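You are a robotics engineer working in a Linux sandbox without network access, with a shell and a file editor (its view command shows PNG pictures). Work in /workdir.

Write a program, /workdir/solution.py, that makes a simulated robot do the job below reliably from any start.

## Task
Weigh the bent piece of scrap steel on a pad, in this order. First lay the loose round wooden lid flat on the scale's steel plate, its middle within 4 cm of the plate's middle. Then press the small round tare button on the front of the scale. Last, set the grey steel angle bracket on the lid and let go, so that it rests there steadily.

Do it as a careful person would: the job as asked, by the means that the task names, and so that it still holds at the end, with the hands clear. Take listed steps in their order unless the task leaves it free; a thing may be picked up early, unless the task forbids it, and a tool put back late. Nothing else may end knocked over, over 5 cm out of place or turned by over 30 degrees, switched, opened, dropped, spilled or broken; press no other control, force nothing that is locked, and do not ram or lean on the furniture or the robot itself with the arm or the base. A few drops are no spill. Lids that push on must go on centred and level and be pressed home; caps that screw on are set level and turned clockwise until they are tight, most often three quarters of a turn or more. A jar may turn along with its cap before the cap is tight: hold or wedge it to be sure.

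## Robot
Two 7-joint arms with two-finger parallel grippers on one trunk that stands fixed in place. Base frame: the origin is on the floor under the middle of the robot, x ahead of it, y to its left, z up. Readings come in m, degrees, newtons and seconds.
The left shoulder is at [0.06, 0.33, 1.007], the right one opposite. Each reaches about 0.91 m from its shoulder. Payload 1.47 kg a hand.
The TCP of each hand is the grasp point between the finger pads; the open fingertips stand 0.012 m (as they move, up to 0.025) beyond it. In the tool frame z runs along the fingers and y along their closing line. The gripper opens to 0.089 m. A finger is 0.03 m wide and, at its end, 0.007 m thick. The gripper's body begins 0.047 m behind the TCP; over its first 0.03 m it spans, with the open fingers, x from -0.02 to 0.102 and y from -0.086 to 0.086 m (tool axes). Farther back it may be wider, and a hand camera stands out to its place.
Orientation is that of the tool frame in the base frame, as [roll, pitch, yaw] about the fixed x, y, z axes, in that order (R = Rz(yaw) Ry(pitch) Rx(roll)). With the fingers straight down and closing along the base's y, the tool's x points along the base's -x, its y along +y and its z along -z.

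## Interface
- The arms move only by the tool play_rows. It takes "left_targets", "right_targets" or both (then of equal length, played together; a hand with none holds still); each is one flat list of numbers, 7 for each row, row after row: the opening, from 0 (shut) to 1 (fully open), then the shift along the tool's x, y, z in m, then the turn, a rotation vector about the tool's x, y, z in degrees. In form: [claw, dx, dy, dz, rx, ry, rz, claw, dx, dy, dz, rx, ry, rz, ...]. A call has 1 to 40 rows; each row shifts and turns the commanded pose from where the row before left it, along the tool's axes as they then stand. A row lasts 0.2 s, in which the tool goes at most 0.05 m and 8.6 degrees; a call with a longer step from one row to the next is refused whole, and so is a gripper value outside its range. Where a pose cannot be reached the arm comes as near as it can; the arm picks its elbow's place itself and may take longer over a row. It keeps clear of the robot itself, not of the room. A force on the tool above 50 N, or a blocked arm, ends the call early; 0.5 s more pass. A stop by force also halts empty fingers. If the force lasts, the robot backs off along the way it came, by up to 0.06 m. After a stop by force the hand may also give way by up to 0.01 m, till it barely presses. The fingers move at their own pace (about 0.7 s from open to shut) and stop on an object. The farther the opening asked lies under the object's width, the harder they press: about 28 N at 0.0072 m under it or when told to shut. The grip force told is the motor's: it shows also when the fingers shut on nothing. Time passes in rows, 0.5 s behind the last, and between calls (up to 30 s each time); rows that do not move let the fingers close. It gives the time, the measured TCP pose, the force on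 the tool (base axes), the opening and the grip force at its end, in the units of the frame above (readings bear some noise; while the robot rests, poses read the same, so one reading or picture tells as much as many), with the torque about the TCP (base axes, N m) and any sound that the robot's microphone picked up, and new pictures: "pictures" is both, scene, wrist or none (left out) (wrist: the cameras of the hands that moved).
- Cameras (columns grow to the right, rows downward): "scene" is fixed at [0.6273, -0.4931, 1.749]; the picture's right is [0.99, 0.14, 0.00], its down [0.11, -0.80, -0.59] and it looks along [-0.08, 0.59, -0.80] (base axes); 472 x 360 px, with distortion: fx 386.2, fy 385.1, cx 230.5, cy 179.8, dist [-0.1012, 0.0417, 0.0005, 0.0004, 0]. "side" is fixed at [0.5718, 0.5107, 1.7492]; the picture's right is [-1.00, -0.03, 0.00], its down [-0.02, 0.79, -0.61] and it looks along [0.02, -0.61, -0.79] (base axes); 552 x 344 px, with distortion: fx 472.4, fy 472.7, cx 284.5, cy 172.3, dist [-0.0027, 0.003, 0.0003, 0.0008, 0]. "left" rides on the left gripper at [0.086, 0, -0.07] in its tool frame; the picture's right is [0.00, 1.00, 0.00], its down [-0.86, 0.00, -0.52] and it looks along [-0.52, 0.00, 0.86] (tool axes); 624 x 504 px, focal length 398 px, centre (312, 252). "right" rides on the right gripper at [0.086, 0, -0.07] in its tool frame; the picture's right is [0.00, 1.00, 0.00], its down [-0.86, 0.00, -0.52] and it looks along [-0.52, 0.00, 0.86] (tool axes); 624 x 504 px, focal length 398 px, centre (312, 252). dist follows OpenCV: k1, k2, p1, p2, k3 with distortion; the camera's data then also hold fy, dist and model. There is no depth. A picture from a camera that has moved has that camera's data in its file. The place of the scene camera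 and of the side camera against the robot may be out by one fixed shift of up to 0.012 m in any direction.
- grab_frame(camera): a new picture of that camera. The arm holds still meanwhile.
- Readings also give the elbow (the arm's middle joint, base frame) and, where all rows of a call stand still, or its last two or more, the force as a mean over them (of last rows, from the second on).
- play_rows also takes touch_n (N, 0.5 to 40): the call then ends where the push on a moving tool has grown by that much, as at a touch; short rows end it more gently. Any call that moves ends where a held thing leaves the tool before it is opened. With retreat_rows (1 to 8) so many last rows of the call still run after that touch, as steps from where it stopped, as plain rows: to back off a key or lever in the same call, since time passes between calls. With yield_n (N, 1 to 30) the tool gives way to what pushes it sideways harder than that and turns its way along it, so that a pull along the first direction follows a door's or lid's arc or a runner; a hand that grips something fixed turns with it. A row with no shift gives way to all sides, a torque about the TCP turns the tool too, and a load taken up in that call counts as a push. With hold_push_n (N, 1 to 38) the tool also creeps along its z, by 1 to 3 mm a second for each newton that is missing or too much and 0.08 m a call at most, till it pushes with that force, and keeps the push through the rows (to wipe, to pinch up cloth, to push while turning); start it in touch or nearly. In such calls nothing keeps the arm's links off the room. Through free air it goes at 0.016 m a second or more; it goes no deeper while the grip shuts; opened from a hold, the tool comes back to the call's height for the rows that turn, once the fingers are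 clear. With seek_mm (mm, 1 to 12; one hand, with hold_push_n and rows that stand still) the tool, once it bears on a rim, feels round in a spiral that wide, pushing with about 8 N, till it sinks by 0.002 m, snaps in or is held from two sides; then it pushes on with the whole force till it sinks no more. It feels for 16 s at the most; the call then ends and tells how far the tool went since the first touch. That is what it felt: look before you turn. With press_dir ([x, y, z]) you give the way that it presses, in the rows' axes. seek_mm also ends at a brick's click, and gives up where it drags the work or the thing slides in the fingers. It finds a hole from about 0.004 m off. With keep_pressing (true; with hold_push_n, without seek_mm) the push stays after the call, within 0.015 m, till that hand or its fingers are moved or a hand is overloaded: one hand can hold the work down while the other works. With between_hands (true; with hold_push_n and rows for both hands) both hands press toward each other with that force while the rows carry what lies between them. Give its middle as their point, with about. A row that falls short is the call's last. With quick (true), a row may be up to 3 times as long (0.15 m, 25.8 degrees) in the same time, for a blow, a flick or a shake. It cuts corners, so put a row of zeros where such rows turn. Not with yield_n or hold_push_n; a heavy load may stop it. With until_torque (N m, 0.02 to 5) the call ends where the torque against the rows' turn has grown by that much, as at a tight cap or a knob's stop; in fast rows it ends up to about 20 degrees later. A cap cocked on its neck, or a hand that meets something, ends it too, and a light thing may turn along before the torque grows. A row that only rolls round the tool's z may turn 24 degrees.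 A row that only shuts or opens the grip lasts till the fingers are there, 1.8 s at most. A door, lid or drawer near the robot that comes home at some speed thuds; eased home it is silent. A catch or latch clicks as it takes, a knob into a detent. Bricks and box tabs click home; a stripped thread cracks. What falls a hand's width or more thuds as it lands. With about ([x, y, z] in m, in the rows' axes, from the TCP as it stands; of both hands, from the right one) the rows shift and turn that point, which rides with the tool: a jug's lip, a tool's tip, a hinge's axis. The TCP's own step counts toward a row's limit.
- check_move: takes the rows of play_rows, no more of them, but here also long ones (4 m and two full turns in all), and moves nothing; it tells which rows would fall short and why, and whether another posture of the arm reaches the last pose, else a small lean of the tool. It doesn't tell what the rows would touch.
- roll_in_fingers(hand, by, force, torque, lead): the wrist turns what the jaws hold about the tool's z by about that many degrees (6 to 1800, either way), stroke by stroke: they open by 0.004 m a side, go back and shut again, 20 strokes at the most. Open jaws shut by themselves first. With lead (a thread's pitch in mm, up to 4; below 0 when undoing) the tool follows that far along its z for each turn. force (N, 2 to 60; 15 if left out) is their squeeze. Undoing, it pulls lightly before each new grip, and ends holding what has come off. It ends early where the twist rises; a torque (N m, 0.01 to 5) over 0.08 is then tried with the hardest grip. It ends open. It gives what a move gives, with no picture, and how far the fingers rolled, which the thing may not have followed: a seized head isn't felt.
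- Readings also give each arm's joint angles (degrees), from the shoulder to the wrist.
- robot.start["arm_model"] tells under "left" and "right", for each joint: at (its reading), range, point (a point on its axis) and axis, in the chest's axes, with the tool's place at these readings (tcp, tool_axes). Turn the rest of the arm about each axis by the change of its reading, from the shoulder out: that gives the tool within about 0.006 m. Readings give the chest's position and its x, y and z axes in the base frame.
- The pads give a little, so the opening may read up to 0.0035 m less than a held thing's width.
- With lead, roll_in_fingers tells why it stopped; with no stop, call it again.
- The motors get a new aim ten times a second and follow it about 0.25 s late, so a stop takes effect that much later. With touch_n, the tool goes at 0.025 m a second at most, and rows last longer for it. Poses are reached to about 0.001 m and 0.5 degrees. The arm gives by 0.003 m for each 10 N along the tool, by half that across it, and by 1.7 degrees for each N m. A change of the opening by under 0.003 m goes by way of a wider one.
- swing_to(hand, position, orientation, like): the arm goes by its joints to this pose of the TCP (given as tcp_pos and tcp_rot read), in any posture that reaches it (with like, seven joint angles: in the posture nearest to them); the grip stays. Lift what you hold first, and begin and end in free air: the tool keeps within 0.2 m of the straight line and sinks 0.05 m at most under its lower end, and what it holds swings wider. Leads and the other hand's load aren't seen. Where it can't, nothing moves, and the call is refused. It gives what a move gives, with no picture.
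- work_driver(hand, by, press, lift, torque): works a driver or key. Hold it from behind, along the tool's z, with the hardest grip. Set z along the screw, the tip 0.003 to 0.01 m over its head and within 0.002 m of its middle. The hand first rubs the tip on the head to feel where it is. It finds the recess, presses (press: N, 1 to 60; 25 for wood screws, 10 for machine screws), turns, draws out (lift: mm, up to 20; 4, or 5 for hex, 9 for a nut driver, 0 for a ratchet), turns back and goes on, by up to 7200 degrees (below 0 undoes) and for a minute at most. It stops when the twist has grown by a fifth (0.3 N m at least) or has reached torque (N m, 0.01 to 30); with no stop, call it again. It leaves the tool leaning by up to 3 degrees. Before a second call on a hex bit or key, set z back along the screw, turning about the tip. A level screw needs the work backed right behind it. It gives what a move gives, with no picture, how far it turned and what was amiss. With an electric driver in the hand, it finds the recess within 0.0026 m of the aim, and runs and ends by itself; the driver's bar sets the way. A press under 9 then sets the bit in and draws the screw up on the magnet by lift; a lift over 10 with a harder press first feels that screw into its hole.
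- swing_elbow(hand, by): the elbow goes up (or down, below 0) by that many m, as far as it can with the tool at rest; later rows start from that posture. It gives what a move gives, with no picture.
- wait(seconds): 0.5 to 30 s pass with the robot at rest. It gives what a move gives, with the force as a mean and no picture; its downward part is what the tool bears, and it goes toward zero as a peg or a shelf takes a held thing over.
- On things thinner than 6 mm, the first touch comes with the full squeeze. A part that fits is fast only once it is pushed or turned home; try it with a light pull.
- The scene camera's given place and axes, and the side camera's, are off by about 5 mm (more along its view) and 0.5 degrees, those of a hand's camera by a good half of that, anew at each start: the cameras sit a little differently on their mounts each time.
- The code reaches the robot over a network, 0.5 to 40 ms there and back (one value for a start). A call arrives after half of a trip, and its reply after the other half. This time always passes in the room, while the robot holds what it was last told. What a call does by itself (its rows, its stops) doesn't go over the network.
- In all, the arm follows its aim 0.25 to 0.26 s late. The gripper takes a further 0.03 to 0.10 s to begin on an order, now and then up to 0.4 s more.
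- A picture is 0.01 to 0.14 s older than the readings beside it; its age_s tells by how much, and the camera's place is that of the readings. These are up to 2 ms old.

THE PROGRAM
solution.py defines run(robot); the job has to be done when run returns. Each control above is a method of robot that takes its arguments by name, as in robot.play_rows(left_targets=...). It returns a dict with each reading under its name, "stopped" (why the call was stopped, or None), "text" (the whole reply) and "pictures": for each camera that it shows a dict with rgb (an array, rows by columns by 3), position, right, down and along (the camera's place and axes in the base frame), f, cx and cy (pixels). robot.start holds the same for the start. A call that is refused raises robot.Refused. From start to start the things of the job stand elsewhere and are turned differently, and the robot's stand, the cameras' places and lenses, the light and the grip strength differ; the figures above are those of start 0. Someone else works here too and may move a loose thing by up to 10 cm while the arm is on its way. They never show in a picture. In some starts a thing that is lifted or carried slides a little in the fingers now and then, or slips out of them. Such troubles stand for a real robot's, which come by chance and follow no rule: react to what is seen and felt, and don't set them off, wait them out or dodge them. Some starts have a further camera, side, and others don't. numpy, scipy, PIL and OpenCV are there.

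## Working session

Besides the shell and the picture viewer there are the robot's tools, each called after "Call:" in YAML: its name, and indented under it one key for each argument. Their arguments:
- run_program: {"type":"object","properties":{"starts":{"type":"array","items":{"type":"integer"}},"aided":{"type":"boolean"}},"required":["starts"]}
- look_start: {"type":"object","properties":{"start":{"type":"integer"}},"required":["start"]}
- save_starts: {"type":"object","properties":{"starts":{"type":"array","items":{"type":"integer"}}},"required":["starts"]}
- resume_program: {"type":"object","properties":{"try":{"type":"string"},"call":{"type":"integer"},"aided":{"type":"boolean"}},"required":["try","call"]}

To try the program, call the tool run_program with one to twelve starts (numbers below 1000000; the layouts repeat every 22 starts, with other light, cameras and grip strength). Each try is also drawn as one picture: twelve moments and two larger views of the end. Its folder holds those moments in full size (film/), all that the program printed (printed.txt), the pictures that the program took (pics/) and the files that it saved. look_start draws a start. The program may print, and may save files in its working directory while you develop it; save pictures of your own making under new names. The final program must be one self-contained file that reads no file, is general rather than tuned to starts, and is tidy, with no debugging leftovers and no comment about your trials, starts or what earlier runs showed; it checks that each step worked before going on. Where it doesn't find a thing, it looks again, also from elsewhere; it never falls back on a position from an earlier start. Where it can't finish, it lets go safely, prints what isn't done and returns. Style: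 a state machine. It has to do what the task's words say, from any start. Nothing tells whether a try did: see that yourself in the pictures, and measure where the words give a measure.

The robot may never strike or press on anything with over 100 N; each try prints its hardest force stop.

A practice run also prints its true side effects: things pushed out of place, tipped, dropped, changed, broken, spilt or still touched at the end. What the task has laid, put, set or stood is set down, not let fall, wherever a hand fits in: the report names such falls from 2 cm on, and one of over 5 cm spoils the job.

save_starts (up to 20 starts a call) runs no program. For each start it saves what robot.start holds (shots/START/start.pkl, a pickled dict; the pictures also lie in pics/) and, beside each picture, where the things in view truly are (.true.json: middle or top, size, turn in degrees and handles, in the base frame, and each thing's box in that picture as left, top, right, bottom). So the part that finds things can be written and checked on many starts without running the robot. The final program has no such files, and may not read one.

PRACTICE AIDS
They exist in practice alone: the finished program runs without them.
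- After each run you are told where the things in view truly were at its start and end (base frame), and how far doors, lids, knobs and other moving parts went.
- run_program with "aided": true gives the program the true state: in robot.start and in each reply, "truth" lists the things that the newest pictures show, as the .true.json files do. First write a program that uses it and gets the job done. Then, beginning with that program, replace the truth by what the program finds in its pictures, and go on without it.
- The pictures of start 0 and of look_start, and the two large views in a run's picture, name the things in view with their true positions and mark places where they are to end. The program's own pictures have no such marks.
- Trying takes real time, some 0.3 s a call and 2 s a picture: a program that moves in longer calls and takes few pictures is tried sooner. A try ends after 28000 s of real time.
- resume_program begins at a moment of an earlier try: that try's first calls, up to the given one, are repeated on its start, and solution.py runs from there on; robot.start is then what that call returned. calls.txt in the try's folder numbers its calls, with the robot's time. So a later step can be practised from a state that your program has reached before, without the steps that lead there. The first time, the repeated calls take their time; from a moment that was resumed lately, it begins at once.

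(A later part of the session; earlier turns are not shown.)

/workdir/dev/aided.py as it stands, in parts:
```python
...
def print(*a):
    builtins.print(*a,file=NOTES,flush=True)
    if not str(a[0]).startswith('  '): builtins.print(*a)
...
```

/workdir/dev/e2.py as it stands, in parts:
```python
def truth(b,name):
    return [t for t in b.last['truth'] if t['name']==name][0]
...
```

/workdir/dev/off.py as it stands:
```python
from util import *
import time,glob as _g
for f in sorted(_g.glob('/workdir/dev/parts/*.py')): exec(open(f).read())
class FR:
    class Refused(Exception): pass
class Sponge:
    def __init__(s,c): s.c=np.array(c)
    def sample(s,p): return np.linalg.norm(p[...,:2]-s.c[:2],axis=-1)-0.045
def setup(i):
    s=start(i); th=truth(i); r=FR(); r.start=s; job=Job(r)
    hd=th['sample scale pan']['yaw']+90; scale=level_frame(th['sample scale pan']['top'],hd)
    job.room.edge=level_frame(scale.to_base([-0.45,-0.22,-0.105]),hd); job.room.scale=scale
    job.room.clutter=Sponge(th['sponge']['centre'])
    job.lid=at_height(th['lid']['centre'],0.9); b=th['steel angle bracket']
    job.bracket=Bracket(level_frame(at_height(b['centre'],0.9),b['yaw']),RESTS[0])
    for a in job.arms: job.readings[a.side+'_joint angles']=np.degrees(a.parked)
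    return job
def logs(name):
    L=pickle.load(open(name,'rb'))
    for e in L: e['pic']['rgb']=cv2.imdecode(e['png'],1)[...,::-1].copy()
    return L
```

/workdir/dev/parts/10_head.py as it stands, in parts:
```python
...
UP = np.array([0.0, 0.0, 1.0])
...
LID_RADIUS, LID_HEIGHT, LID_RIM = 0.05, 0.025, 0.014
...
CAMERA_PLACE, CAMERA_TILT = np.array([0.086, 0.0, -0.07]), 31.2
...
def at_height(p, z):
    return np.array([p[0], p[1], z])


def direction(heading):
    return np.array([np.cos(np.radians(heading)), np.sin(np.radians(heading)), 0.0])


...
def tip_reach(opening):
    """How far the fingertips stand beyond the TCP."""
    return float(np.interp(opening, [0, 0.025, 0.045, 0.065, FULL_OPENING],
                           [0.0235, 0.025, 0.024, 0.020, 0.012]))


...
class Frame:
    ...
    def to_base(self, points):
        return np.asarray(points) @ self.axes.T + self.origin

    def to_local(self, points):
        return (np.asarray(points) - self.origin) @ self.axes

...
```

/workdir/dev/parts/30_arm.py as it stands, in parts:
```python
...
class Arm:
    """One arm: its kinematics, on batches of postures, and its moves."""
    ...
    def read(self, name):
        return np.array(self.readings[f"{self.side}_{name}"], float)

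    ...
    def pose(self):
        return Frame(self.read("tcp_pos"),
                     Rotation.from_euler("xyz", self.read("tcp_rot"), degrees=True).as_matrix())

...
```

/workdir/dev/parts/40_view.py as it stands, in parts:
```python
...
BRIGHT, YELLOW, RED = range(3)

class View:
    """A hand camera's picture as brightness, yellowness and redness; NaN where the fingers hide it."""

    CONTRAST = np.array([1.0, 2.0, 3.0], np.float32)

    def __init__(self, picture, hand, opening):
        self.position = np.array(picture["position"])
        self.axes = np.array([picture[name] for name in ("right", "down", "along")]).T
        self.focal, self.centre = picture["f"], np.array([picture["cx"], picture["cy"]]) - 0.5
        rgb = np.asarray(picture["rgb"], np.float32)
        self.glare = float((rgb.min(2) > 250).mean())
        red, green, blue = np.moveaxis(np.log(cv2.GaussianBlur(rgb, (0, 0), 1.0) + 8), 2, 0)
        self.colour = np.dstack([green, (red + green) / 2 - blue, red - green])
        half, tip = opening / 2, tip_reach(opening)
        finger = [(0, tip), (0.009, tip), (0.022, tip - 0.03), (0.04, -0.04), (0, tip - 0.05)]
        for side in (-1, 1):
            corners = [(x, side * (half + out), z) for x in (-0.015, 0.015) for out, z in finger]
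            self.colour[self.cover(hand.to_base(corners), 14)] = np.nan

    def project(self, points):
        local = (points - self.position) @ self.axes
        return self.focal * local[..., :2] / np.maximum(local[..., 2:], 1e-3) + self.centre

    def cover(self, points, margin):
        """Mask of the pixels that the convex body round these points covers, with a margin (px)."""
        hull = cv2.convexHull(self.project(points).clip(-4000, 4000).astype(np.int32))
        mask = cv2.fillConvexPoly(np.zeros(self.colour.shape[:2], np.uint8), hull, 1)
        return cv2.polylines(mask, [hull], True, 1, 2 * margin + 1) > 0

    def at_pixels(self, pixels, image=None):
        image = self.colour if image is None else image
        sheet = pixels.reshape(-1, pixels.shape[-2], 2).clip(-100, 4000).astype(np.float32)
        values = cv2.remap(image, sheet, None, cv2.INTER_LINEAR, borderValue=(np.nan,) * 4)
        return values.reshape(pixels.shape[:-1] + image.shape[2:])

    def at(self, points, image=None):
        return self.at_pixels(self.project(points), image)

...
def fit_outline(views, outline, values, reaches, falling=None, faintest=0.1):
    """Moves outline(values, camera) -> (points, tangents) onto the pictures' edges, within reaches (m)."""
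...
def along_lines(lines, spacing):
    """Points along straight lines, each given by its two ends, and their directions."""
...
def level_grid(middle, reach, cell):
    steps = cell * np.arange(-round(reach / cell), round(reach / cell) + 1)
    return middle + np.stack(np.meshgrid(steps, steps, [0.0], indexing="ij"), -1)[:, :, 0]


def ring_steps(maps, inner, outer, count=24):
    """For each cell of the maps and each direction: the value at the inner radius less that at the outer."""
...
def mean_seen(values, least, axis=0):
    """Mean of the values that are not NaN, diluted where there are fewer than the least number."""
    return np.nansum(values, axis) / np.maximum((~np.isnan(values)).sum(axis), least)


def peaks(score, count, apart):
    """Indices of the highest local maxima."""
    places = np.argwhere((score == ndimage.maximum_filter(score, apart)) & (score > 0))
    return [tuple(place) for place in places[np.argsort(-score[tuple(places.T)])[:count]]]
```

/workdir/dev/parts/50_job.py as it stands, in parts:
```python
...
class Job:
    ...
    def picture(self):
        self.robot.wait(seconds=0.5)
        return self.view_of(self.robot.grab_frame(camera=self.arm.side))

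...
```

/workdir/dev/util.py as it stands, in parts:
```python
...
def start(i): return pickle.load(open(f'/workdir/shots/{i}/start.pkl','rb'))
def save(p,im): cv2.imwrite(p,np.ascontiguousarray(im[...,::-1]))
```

View /workdir/dev/m2.png

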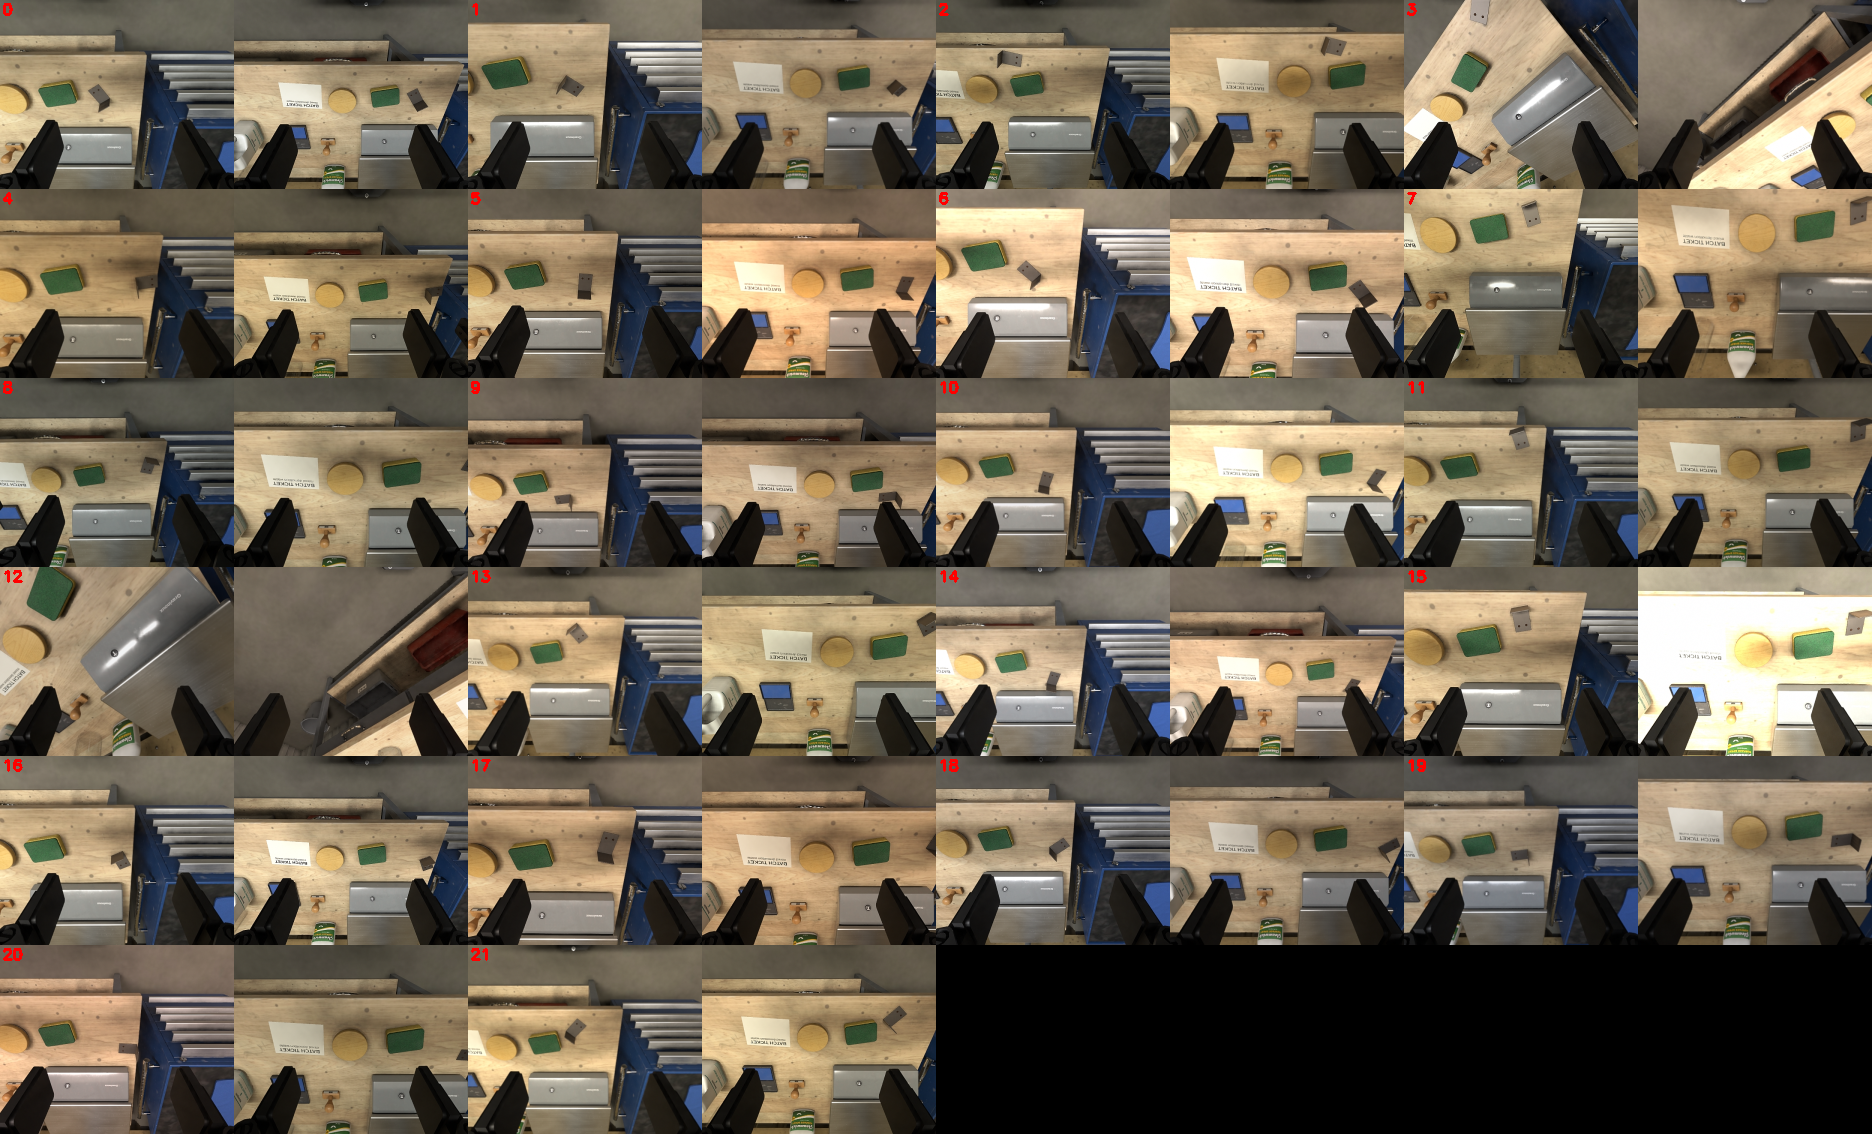

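```bash
cd /workdir/dev; python3 - <<'EOF'
s=open('parts/40_view.py').read()
old=s[s.index('class View:'):s.index('    def cover(')]
new='''class View:
    """A picture as brightness, yellowness and redness; NaN where a hand camera's own fingers hide it."""

    CONTRAST = np.array([1.0, 2.0, 3.0], np.float32)

    def __init__(self, picture, arm=None):
        self.position = np.array(picture["position"])
        self.axes = np.array([picture[name] for name in ("right", "down", "along")]).T
        self.focal, self.centre = picture["f"], np.array([picture["cx"], picture["cy"]]) - 0.5
        self.bulge = picture.get("dist", (0.0, 0.0))[:2]
        rgb = np.asarray(picture["rgb"], np.float32)
        self.glare = float((rgb.min(2) > 250).mean())
        red, green, blue = np.moveaxis(np.log(cv2.GaussianBlur(rgb, (0, 0), 1.0) + 8), 2, 0)
        self.colour = np.dstack([green, (red + green) / 2 - blue, red - green])
        if arm is not None:
            half, tip = arm.opening / 2, tip_reach(arm.opening)
            finger = [(0, tip), (0.009, tip), (0.022, tip - 0.03), (0.04, -0.04), (0, tip - 0.05)]
            for side in (-1, 1):
                corners = [(x, side * (half + out), z) for x in (-0.015, 0.015) for out, z in finger]
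                self.colour[self.cover(arm.pose.to_base(corners), 14)] = np.nan

    def project(self, points):
        local = (points - self.position) @ self.axes
        ray = local[..., :2] / np.maximum(local[..., 2:], 1e-3)
        if any(self.bulge):
            square = np.minimum(np.sum(ray ** 2, -1, keepdims=True), 1)
            ray = ray * (1 + self.bulge[0] * square + self.bulge[1] * square ** 2)
        return self.focal * ray + self.centre

'''
s=s.replace(old,new)
open('parts/40_view.py','w').write(s)
EOF
cat > parts/42_lid.py <<'EOF'


# ------------------------------------------------------------------------------- seeing the lid

AROUND = np.array([direction(heading) for heading in range(0, 360, 5)])


def lid_outline(middle, camera):
    """The lid's silhouette: the rim's lower edge on the camera's side, its upper edge elsewhere."""
    points = middle + LID_RADIUS * AROUND
    near = np.sum((camera - points) * AROUND, 1) > 0
    return points + np.outer(np.where(near, LID_HEIGHT - LID_RIM, LID_HEIGHT), UP), np.cross(UP, AROUND)


def lid_candidates(views, middle, reach, levels, cell):
    """Places where a disc of the lid's size is yellower than all that surrounds it, best first."""
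    found = []
    for level in levels:
        grid = level_grid(at_height(middle, level), reach, cell)
        maps = np.array([view.at(grid + (LID_HEIGHT - LID_RIM / 2) * UP)[..., YELLOW] for view in views])
        steps = ring_steps(maps, (LID_RADIUS - 0.011) / cell, (LID_RADIUS + 0.013) / cell)
        score = mean_seen(np.clip(steps / 0.1 - 0.6, -1, 1), 0.5 * len(steps))
        found += [(score[peak], grid[peak]) for peak in peaks(score, 2, 9)]
    return [place for _, place in sorted(found, key=lambda entry: -entry[0])[:4]]


def see_lid(views, middle, reach, levels):
    """The middle of the lid's underside, on one of these levels and within reach of the middle; or None."""
    fits = []
    for place in lid_candidates(views, middle, reach, levels, 0.004):
        fit = fit_outline(views, lambda xy, camera: lid_outline(at_height(xy, place[2]), camera),
                          place[:2], (0.01, 0.005, 0.003), YELLOW, 0.15)
        fits.append((fit, at_height(fit.values, place[2])))
    return fits


def gauge_lid(views, place):
    return fit_outline(views, lid_outline, place, (0.012, 0.008, 0.005, 0.003), YELLOW, 0.15)
EOF
cat >> off.py <<'EOF'
class FA:
    def __init__(s,pose,opening): s.pose=pose; s.opening=opening
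def V(e): return View(e['pic'],FA(Frame(*e['pose']),e['opening']))
def tr(truth,name):
    for t in truth or []:
        if t['name']==name and t.get('size',[0.1])[0]>0.055: return t
def start_views(i):
    s=start(i); r=FR(); r.start=s; arms={k:Arm(r,k,dict(s)) for k in('left','right')}
    return [View(p,arms.get(k)) for k,p in s['pictures'].items()]
def batches(L):
    """group log entries: looks come in pairs"""
    out=[];k=0
    while k<len(L):
        e=L[k]
        if 'look_at' in e['state']: out.append((k,L[k:k+2])); k+=2
        else: out.append((k,[e])); k+=1
    return out
FILES=sorted(_g.glob('/workdir/dev/data/*.pkl'))
EOF
cat > v1.py <<'EOF'
from off import *
for i in range(40):
    t=time.time(); vs=start_views(i); T=np.array(truth(i)['lid']['centre'])-0.0125*UP
    c=lid_candidates(vs,np.array([0.55,0,0]),0.55,np.arange(0.7,1.101,0.025),0.006)
    f=[gauge_lid(vs,p) for p in c]
    print(i,len(vs),((c[0]-T)*1000).round(),'|',' '.join('%s %d %.2f'%(((x.values-T)*1000).round(),x.seen,x.support) for x in f[:3]),'%.1fs'%(time.time()-t))
EOF
python3 v1.py
```

```text
0 4 [ 4.  6. -0.] | [-2.  4.  2.] 263 0.72 [-2.  4.  2.] 263 0.71 [-1.  3.  1.] 264 0.67 1.1s
1 4 [ 6. -2. -0.] | [ 1. -1. -1.] 231 0.94 [ 2. -1. -2.] 231 0.94 [391. 679. 172.] 106 0.24 1.0s
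2 4 [ 6.  0. -0.] | [ 4.  3. -2.] 288 0.71 [ 4.  3. -3.] 288 0.70 [ 4.  3. -2.] 288 0.67 0.9s
3 4 [-11.   3.  -0.] | [-17.   2.   7.] 227 0.48 [-17.   1.   9.] 225 0.48 [  6.  -4. -20.] 222 0.43 0.9s
4 4 [-2.  2. -0.] | [-3.  3.  1.] 261 0.64 [ 0.  2. -3.] 263 0.62 [   7. -109.  118.] 160 0.15 0.9s
5 4 [-2.  2. -0.] | [-4. -3.  1.] 258 0.55 [-2. -4. -2.] 259 0.58 [-4. -3.  2.] 258 0.57 0.9s
6 4 [-6.  4. -0.] | [-7.  2.  9.] 244 0.61 [-7.  2.  9.] 244 0.60 [-15. -13. -11.] 242 0.36 0.9s
7 4 [ 6. -8. -0.] | [ 2. -5. -7.] 288 0.61 [ 2. -5. -7.] 288 0.61 [ 2. -5. -7.] 288 0.60 0.9s
8 4 [ 4.  6. -0.] | [ 4. -0. -8.] 272 0.76 [ 5. -0. -8.] 272 0.76 [ 4. -0. -7.] 272 0.78 0.9s
9 4 [ 8.  0. -0.] | [ 8. -4. -8.] 269 0.48 [ 8. -5. -9.] 269 0.48 [-426.  512.  173.] 72 0.40 0.9s
10 4 [ 4.  6. -0.] | [ 2.  0. -3.] 275 0.54 [ 4. -0. -5.] 276 0.52 [428. 421.  40.] 156 0.17 0.9s
11 4 [ 6.  4. -0.] | [ 3. -2. -3.] 263 0.52 [ 3. -2. -3.] 264 0.53 [ 3. -1. -3.] 263 0.51 1.0s
12 4 [ 6.  3. -0.] | [-0. -1. -3.] 216 0.74 [-12.  27.  28.] 216 0.26 [ 11. -14. -20.] 216 0.36 0.9s
13 4 [ 6. -6. -0.] | [ 3.  1. -0.] 288 0.67 [ 7. -9. 16.] 288 0.48 [ 3.  1. -1.] 288 0.71 0.9s
14 4 [-2. -4. -0.] | [ 0. -2. -5.] 284 0.64 [ 0. -2. -5.] 284 0.63 [-0. -1. -4.] 283 0.64 0.9s
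15 4 [-6.  0. -0.] | [-7.  1.  5.] 268 0.60 [-7.  1.  5.] 268 0.61 [-6.  1.  4.] 269 0.60 0.9s
16 4 [ 4.  2. -0.] | [ 10.  -1. -10.] 248 0.55 [ 11.  -1. -11.] 248 0.56 [14. -5.  0.] 244 0.33 0.9s
17 4 [ 0.  4. -0.] | [ 8.  5. -7.] 262 0.52 [-6. -1. 18.] 253 0.38 [ 9.  5. -8.] 261 0.51 0.9s
18 4 [ 6.  4. -0.] | [ 2.  1. -3.] 273 0.51 [  7.  -6. -12.] 274 0.39 [ 0.  2. -0.] 273 0.56 0.9s
19 4 [-6.  0. -0.] | [-5. -4.  0.] 288 0.59 [-5. -4.  0.] 288 0.61 [-5. -4.  1.] 288 0.58 0.9s
20 4 [ 4. -6. -0.] | [-1. -6.  3.] 267 0.41 [-1. -5.  3.] 267 0.42 [  0. -25.  -3.] 261 0.36 1.0s
21 4 [10.  2. -0.] | [2. 3. 3.] 277 0.68 [ 10.  -9. -10.] 278 0.51 [2. 3. 3.] 277 0.61 0.9s
22 4 [ 4.  0. -0.] | [-1. -1.  6.] 270 0.71 [ 8.  0. -8.] 278 0.39 [-2. -1.  6.] 270 0.68 0.9s
23 4 [ 6. -2. -0.] | [ 2. -5.  2.] 242 0.48 [  7. -18.  16.] 231 0.58 [ 3. -0. -3.] 246 0.54 0.9s
24 4 [ 0.  6. -0.] | [-4.  9.  8.] 288 0.52 [-4.  9.  8.] 288 0.51 [ 1.  3. -3.] 288 0.61 0.9s
25 4 [ 7. -3. -0.] | [ 6. -9.  5.] 217 0.47 [-16.  11.  33.] 233 0.32 [ 460. -265.  146.] 72 0.21 0.9s
26 4 [-8.  2. -0.] | [-5.  3.  5.] 283 0.37 [-6.  3.  5.] 284 0.37 [ 1.  3. -2.] 283 0.48 1.0s
27 4 [ 4.  2. -0.] | [ 4. -1. -7.] 274 0.51 [ 5. -1. -9.] 274 0.52 [484. -64. -23.] 108 0.32 0.9s
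28 4 [ 0. -2. -0.] | [-2. -2. -1.] 232 0.61 [-2. -3. -1.] 232 0.61 [-2. -2. -0.] 232 0.65 0.9s
29 4 [ 0. -2. -0.] | [ 3.  1. -2.] 254 0.55 [ 2. -0. 18.] 248 0.42 [ 4.  1. -4.] 255 0.56 0.9s
30 4 [-8.  0. -0.] | [-6.  3.  8.] 270 0.69 [-6.  3.  8.] 270 0.69 [  6.  -1. -13.] 271 0.50 0.9s
31 4 [ 2.  0. -0.] | [-0.  1. -1.] 254 0.78 [-0.  1. -1.] 253 0.81 [-1.  1. -1.] 254 0.79 0.9s
32 4 [-2.  6. -0.] | [ 1.  0. -3.] 263 0.73 [ 1.  0. -4.] 263 0.75 [172. 645. 197.] 72 0.39 0.9s
33 4 [ 0.  4. -0.] | [-3.  3.  4.] 270 0.71 [-3.  3.  4.] 270 0.69 [-1.  3.  2.] 270 0.70 0.9s
34 4 [ 0. -3. -0.] | [-4.  1.  1.] 216 0.63 [  5.  -2. -12.] 216 0.63 [ 580.  121. -200.] 144 0.19 0.9s
35 4 [-6.  0. -0.] | [-5.  1.  9.] 271 0.61 [-5.  1.  9.] 271 0.62 [116. 547.  61.] 123 0.28 0.9s
36 4 [10. -4. -0.] | [ 4. -1. -4.] 277 0.51 [  9. -10. -13.] 280 0.31 [ 1. -0. -1.] 278 0.56 0.9s
37 4 [ 6.  0. -0.] | [  4.  -2. -10.] 288 0.70 [  4.  -2. -10.] 288 0.70 [486. -65. -12.] 117 0.29 0.9s
38 4 [ 4. -4. -0.] | [ 1. -4. -3.] 275 0.60 [ 1. -4. -3.] 275 0.61 [ 0. -6.  1.] 275 0.61 0.9s
39 4 [ 6. -2. -0.] | [ 2. -5. -1.] 256 0.51 [ 1. -3. -5.] 257 0.50 [ 94. 124. 193.] 171 0.29 0.9s
```

```bash
cd /workdir/dev; cat > v2.py <<'EOF'
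from off import *
from collections import defaultdict
R=defaultdict(list); t0=time.time(); n=0
for f in FILES:
    L=logs(f)
    for k,B in batches(L):
        e=B[0]; st=e['state'].split('/')[0]
        if e['tag'] or st in('tare','pick_bracket'): continue
        T=next((tr(b['truth'],'lid') for b in B if tr(b['truth'],'lid')),None)
        if st=='find_bracket' and (T is None or T['centre'][2]<0.95 or not any(tr(b['truth'],'steel angle bracket') and tr(b['truth'],'steel angle bracket')['centre'][2]>1 for b in B)): continue
        if T is None: continue
        T=np.array(T['centre'])-0.0125*UP; vs=[V(b) for b in B]; n+=1
        fits=see_lid(vs,T+[0.03,-0.02,0],0.2,(0.9,1.005))
        key=st+('P' if T[2]>0.95 else 'B')+(str(k) if st=='survey' else '')
        if not fits: print('NONE',f,k,st); continue
        good=[x for x in fits if np.linalg.norm(x[1]-T)<0.012]; bad=[x for x in fits if np.linalg.norm(x[1]-T)>=0.012]
        if not good or np.linalg.norm(fits[0][1]-T)>0.012: print('MISS',f[-12:],k,st,[(((p-T)*1000).round(),x.seen,round(x.support,2)) for x,p in fits])
        if not good: continue
        x,p=good[0]; g=gauge_lid(vs,p)
        R[key].append([*(p-T)[:2]*1000,x.seen,x.support,*(g.values-T)*1000,g.support,max([b[0].support for b in bad],default=0),max([b[0].support*b[0].seen/len(vs) for b in bad],default=0)])
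print((time.time()-t0)/n)
for k,v in R.items():
    v=np.array(v); print(k,len(v),'\n  mean',v.mean(0).round(2),'\n  min ',v.min(0).round(2),'\n  max ',v.max(0).round(2))
EOF
python3 v2.py
```

```text
MISS 1_start2.pkl 17 centre_lid [(array([239., -88.,  -1.]), 29, 0.24), (array([-0.,  3., -1.]), 15, 1.0), (array([  27.,   -8., -106.]), 46, 0.3), (array([  34.,   24., -106.]), 43, 0.05)]
MISS start111.pkl 17 centre_lid [(array([238.,  32.,  -1.]), 36, 0.28), (array([ 1., -3., -1.]), 16, 0.88), (array([  29.,    9., -106.]), 45, 0.31), (array([ -53.,  130., -106.]), 29, 0.31)]
MISS start112.pkl 17 centre_lid [(array([236., -89.,  -1.]), 29, 0.17), (array([238., -88.,  -1.]), 29, 0.21), (array([  27.,   -5., -106.]), 46, 0.33), (array([  34.,   26., -106.]), 43, 0.05)]
MISS start116.pkl 17 centre_lid [(array([238.,  35.,  -1.]), 36, 0.33), (array([-2., -1., -1.]), 16, 0.94), (array([  26.,   12., -106.]), 46, 0.3), (array([  26.,   11., -106.]), 45, 0.31)]
MISS start141.pkl 17 centre_lid [(array([  73., -212.,   -1.]), 38, 0.21), (array([242.,  32.,  -1.]), 72, 0.22), (array([  39.,  -10., -106.]), 45, 0.31)]
0.12743065985598306
surveyB0 24 
  mean [  0.53  -0.52 144.     0.98   0.49  -0.51  -2.17   1.     0.18  11.52] 
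  min  [ -4.11  -4.46 144.     0.78  -4.07  -4.43  -9.23   0.99   0.12   6.5 ] 
  max  [  5.63   4.64 144.     1.     5.69   4.65   4.14   1.     0.28  14.5 ]
surveyB2 24 
  mean [ 0.77  0.9  96.17  0.94 -0.1  -0.29 -3.62  0.96  0.3   9.56] 
  min  [ -4.43  -5.6   72.     0.82  -4.9   -3.96 -12.1    0.91   0.21   7.5 ] 
  max  [  5.33   5.98 114.     1.     4.28   4.72   5.03   1.     0.41  11.5 ]
find_lidB 49 
  mean [ -0.46   0.19 143.98   0.89  -0.61   0.08  -2.69   0.98   0.23   7.73] 
  min  [ -4.45  -4.34 143.     0.55  -4.48  -4.52 -10.17   0.95   0.1    4.  ] 
  max  [  4.8    5.86 144.     1.     4.88   5.91   6.87   1.     0.39  12.5 ]
slide_lid_to_edgeB 24 
  mean [-0.48  0.06 39.12  0.8  -0.95  0.4  -3.8   0.99  0.42  7.04] 
  min  [ -3.54  -6.37  30.     0.41  -4.25  -2.85 -10.44   0.88   0.25   4.  ] 
  max  [ 2.03  5.4  53.    1.    1.06  5.6   5.21  1.    0.56 10.  ]
find_lidP 101 
  mean [ -0.15  -0.81 143.89   0.85  -0.09  -0.85  -4.73   1.     0.19  10.68] 
  min  [ -2.64  -3.75 140.     0.55  -2.66  -3.65 -10.94   1.     0.1    6.5 ] 
  max  [  5.21   3.51 144.     1.     5.28   3.48   4.91   1.     0.3   14.  ]
centre_lidP 16 
  mean [ 0.32 -0.19 20.38  0.9   0.86  0.04 -4.02  1.    0.32 14.44] 
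  min  [ -1.54  -5.32  15.     0.58  -1.21  -3.34 -10.4    1.     0.28  13.  ] 
  max  [ 3.44  4.72 36.    1.    3.46  3.79  3.12  1.    0.44 16.  ]
find_bracketP 18 
  mean [  0.82   0.09 144.     0.87   1.36   0.1   -4.57   0.99   0.23  11.39] 
  min  [ -2.58  -3.55 144.     0.56  -2.32  -3.54 -10.59   0.93   0.15   8.5 ] 
  max  [  5.29   2.82 144.     1.     5.39   2.75   0.62   1.     0.46  12.5 ]
```

```bash
cd /workdir/dev; cat > v3.py <<'EOF'
from off import *
ims=[]
for f,k in (('data/016_start121.pkl',4),('data/016_start124.pkl',19),('data/016_start127.pkl',15)):
    e=logs(f)[k]; v=V(e); P=Frame(*e['pose']); h=e['opening']/2; print(e['opening'],e['pic']['f'],e['pic']['cx'],e['pic']['cy'],P.to_local(v.position))
    im=(255*(e['pic']['rgb']/255.)**0.55).astype(np.uint8); S=3
    im=cv2.resize(im,None,fx=S,fy=S,interpolation=cv2.INTER_CUBIC)
    for s in(-1,1):
        pts=np.array([(-0.015,s*h,-0.03),(-0.015,s*h,0.012),(0.015,s*h,0.012),(0.015,s*(h+0.007),0.012),(0.015,s*(h+0.007),-0.03)])
        uv=(v.project(P.to_base(pts))+0.5)*S
        cv2.polylines(im,[uv.astype(np.int32)],False,(255,0,0),1)
    ims.append(im[305*S:])
save('m.png',np.vstack(ims))
EOF
python3 v3.py
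```

```text
0.0889 397.6 312.0 252.0 [ 0.0854 -0.0005 -0.0713]
0.0883 397.6 312.0 252.0 [ 0.0874  0.0004 -0.0698]
0.0888 397.6 312.0 252.0 [ 0.0859 -0.0001 -0.0697]
```

View /workdir/dev/m.png

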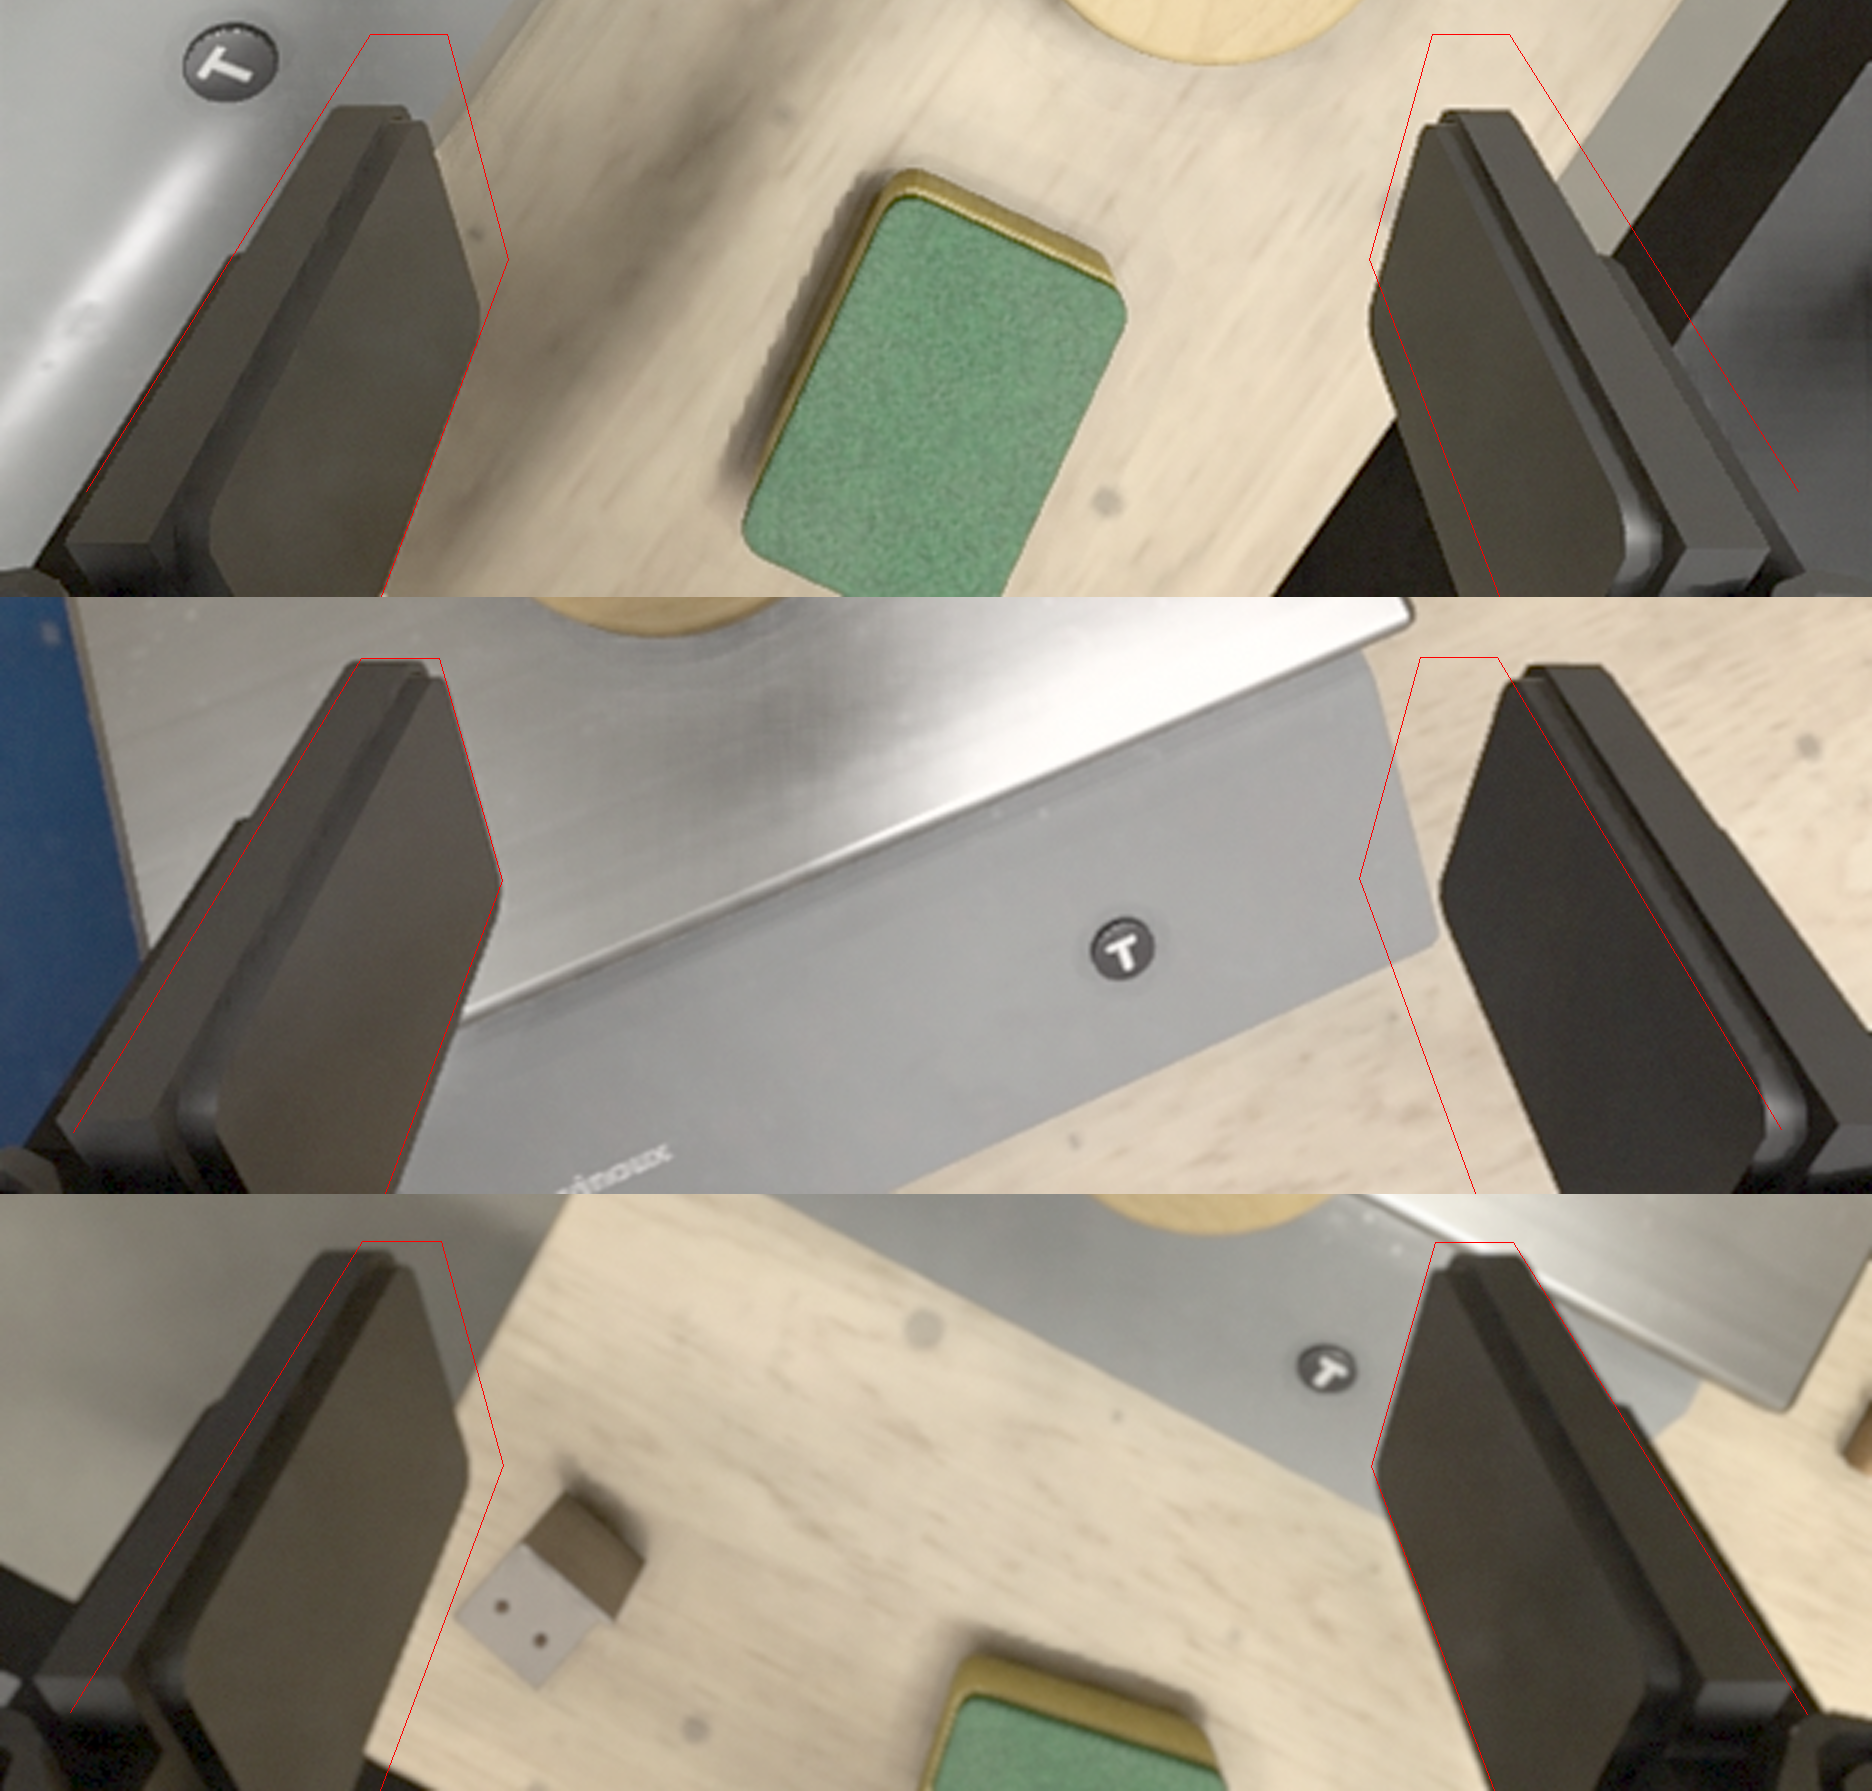

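```bash
cd /workdir/dev; cat > v4.py <<'EOF'
from off import *
def lines(h,c):
    o=[]
    for s in(-1,1):
        L=[[(-0.015+c[0],s*h,-0.022),(-0.015+c[0],s*h,0.007)],[(-0.011,s*h,0.012+c[1]),(0.011,s*h,0.012+c[1])],
           [(0.015,s*(h+0.003),0.012+c[2]),(0.015,s*(h+0.006),0.012+c[2])],[(0.015,s*(h+0.007+c[3]),0.01),(0.015,s*(h+0.007+c[3]),-0.003)]]
        o+=[l[::s] for l in L]
    return o
def outl(P,h,c):
    def f(v,cam):
        p,t=along_lines(lines(h,c if len(v)==3 else v[3:]),0.001)
        return P.to_base(p-v[:3]),t@P.axes.T
    return f
C=np.zeros(4)
import sys
rows=[]
for f in FILES:
    L=logs(f); res={'left':[],'right':[]}
    for k,e in enumerate(L):
        if e['opening']<0.086: continue
        v=View(e['pic']); P=Frame(*e['pose'])
        x=fit_outline([v],outl(P,e['opening']/2,C),np.zeros(3),(0.008,0.005,0.003,0.0015,0.001),BRIGHT,0.3)
        res[e['side']].append([*x.values*1000,x.support,*(P.to_local(v.position)-CAMERA_PLACE)*1000])
    for s,r in res.items():
        if r:
            r=np.array(r); g=r[r[:,3]>0.8]
            print(f[-8:-4],s[0],len(r),len(g),r[:,3].max().round(2),g[:,:3].mean(0).round(1) if len(g) else '',g[:,:3].std(0).round(1) if len(g) else '',r[:,4:].mean(0).round(1),r[:,4:].std(0).round(1))
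EOF
python3 v4.py
```

```text
art2 l 18 13 1.0 [ 3.1  2.5 -3.5] [0.3 0.3 0.3] [ 1. -1.  0.] [0.3 0.3 0.3]
t110 l 38 27 0.97 [ 3.1 -1.3 -4.7] [0.3 0.2 0.4] [-0.6  0.  -1. ] [0.3 0.3 0.5]
t110 r 2 1 0.95 [-0.1 -0.5  2.5] [0. 0. 0.] [ 0.2 -0.9  0.2] [0.1 0.4 0. ]
t111 r 18 17 1.0 [ 3.5 -2.6 -5.2] [0.4 0.3 0.3] [-0.2 -0.5  0.2] [0.3 0.3 0.3]
t112 l 14 10 1.0 [0.3 2.4 1.8] [0.3 0.6 0.3] [ 0.9 -0.4  0.2] [0.2 0.6 0.2]
t112 r 4 3 0.95 [ 4.  -1.3 -2.4] [0.1 0.3 0.4] [0.  0.4 0.1] [0.2 0.3 0.3]
t113 l 18 13 1.0 [-3.7 -4.1  5.2] [0.7 0.6 0.5] [ 0.3  0.7 -0.5] [0.7 0.5 0.5]
t114 l 37 32 0.99 [-0.1 -0.8 -2.4] [0.3 0.5 0.3] [ 0.6  0.8 -0.1] [0.2 0.6 0.3]
t114 r 2 2 0.99 [ 3.  -0.2  3.8] [0.3 0.2 0.1] [-0.5 -0.2 -0.2] [0.3 0.3 0. ]
t115 l 38 26 0.98 [-2.  -1.6  3.5] [0.3 0.2 0.5] [-0.   0.7 -0.6] [0.2 0.2 0.5]
t115 r 2 1 0.91 [0.5 0.9 4.5] [0. 0. 0.] [-0.2 -0.5  0.5] [0.3 0.5 0.2]
t116 r 18 15 1.0 [ 3.7  1.1 -3.4] [0.2 0.3 0.1] [-0.3 -0.1  0. ] [0.2 0.3 0.1]
t117 l 8 8 1.0 [1.5 0.9 2.6] [0.2 0.4 0.4] [ 0.8  0.8 -0.1] [0.3 0.5 0.4]
t117 r 10 10 1.0 [-0.5 -0.7  0.9] [0.2 0.2 0.4] [-0.5 -0.5  0.3] [0.2 0.3 0.4]
t118 l 32 32 0.96 [-1.3 -2.4  3. ] [0.2 0.4 0.4] [ 0.6  1.  -0.3] [0.2 0.5 0.4]
t118 r 8 5 0.95 [-1.1  4.   2. ] [0.1 0.3 0.4] [-0.2 -0.3  0. ] [0.2 0.3 0.4]
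t119 l 38 26 0.97 [ 2.1 -1.2 -0.8] [0.3 0.4 0.4] [1.2 0.3 0.3] [0.2 0.4 0.4]
t119 r 2 1 0.85 [ 1.4 -3.3 -0.4] [0. 0. 0.] [-0.4  0.3 -0. ] [0.1 0.1 0. ]
t120 l 38 25 0.98 [ 1.3 -1.3  0.4] [0.2 0.3 0.3] [ 0.   0.6 -0.5] [0.2 0.4 0.3]
t120 r 2 1 0.85 [-2.8  2.1  6.1] [0. 0. 0.] [ 0.  -0.5  0.4] [0.1 0.1 0.3]
t121 l 6 3 0.92 [3.2 1.3 5.3] [0.2 0.2 0.2] [-0.5 -0.2 -1.1] [0.2 0.4 0.2]
t121 r 12 12 1.0 [ 1.2 -3.2 -2. ] [0.3 0.3 0.3] [ 0.2 -0.4  0.5] [0.3 0.4 0.2]
t122 l 18 13 1.0 [-0.1  0.1 -1.9] [0.4 0.3 0.3] [ 0.1 -0.8 -0.4] [0.5 0.5 0.3]
t123 l 18 12 0.99 [-2.8 -1.4  2.2] [0.4 0.5 0.4] [1.1 0.5 0.3] [0.3 0.5 0.4]
t124 l 12 8 1.0 [-6.3 -2.8  7.6] [0.2 0.6 0.5] [ 1.3 -0.5  0.1] [0.2 0.6 0.4]
t124 r 6 4 1.0 [-1.  -0.5  0.4] [0.3 0.  0.1] [-0.1  0.5  0.2] [0.4 0.1 0.4]
t125 l 14 10 1.0 [1.3 2.2 2.4] [0.6 0.4 0.4] [ 1.  -1.1  0. ] [0.5 0.4 0.4]
t125 r 4 3 0.94 [-1.9 -0.9  2.8] [0.2 0.3 0.2] [0.2 0.2 0.6] [0.3 0.3 0.3]
t126 l 10 6 1.0 [ 1.8  1.9 -1.9] [0.3 0.6 0.1] [-0.3 -0.2 -0.9] [0.3 0.6 0.3]
t126 r 8 6 0.99 [-0.9 -1.8  2.1] [0.2 0.3 0.3] [ 0.4 -0.5  0.7] [0.3 0.3 0.3]
t127 r 18 14 1.0 [-2.3  1.4  3.9] [0.3 0.2 0.3] [-0.1 -0.1 -0. ] [0.2 0.3 0.3]
t128 r 18 15 0.98 [-4.4  1.5  0.1] [0.3 0.4 0.2] [ 0.1 -0.3  0.2] [0.3 0.4 0.2]
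t129 l 14 10 1.0 [-1.3 -0.5  2.3] [0.3 0.3 0.3] [ 0.2  0.6 -0.3] [0.3 0.3 0.3]
t129 r 4 3 0.95 [-3.9 -1.   1.6] [0.2 0.1 0.2] [-0.1 -0.2  0.2] [0.2 0.2 0.2]
t130 l 10 7 1.0 [-2.6  0.5  3.5] [0.2 0.3 0.3] [ 0.5 -0.8 -0.2] [0.3 0.3 0.2]
t130 r 8 8 0.98 [0.1 1.4 1.7] [0.2 0.4 0.2] [0.4 0.1 0.5] [0.2 0.4 0.3]
t131 l 16 11 0.98 [ 3.  -1.6 -3.6] [0.2 0.3 0.3] [-0.1  0.1 -0.7] [0.3 0.3 0.2]
t131 r 2 1 0.91 [2.6 0.6 2.4] [0. 0. 0.] [ 0.1 -0.5  0.4] [0.3 0.2 0. ]
t141 l 16 9 1.0 [ 0.2 -0.5  4.1] [0.2 0.5 0.4] [-0.   0.8 -0.8] [0.3 0.4 0.3]
t141 r 2 1 0.95 [-3.5 -1.7  6.6] [0. 0. 0.] [-0.4 -0.7 -0.1] [0.1 0.3 0.1]
```

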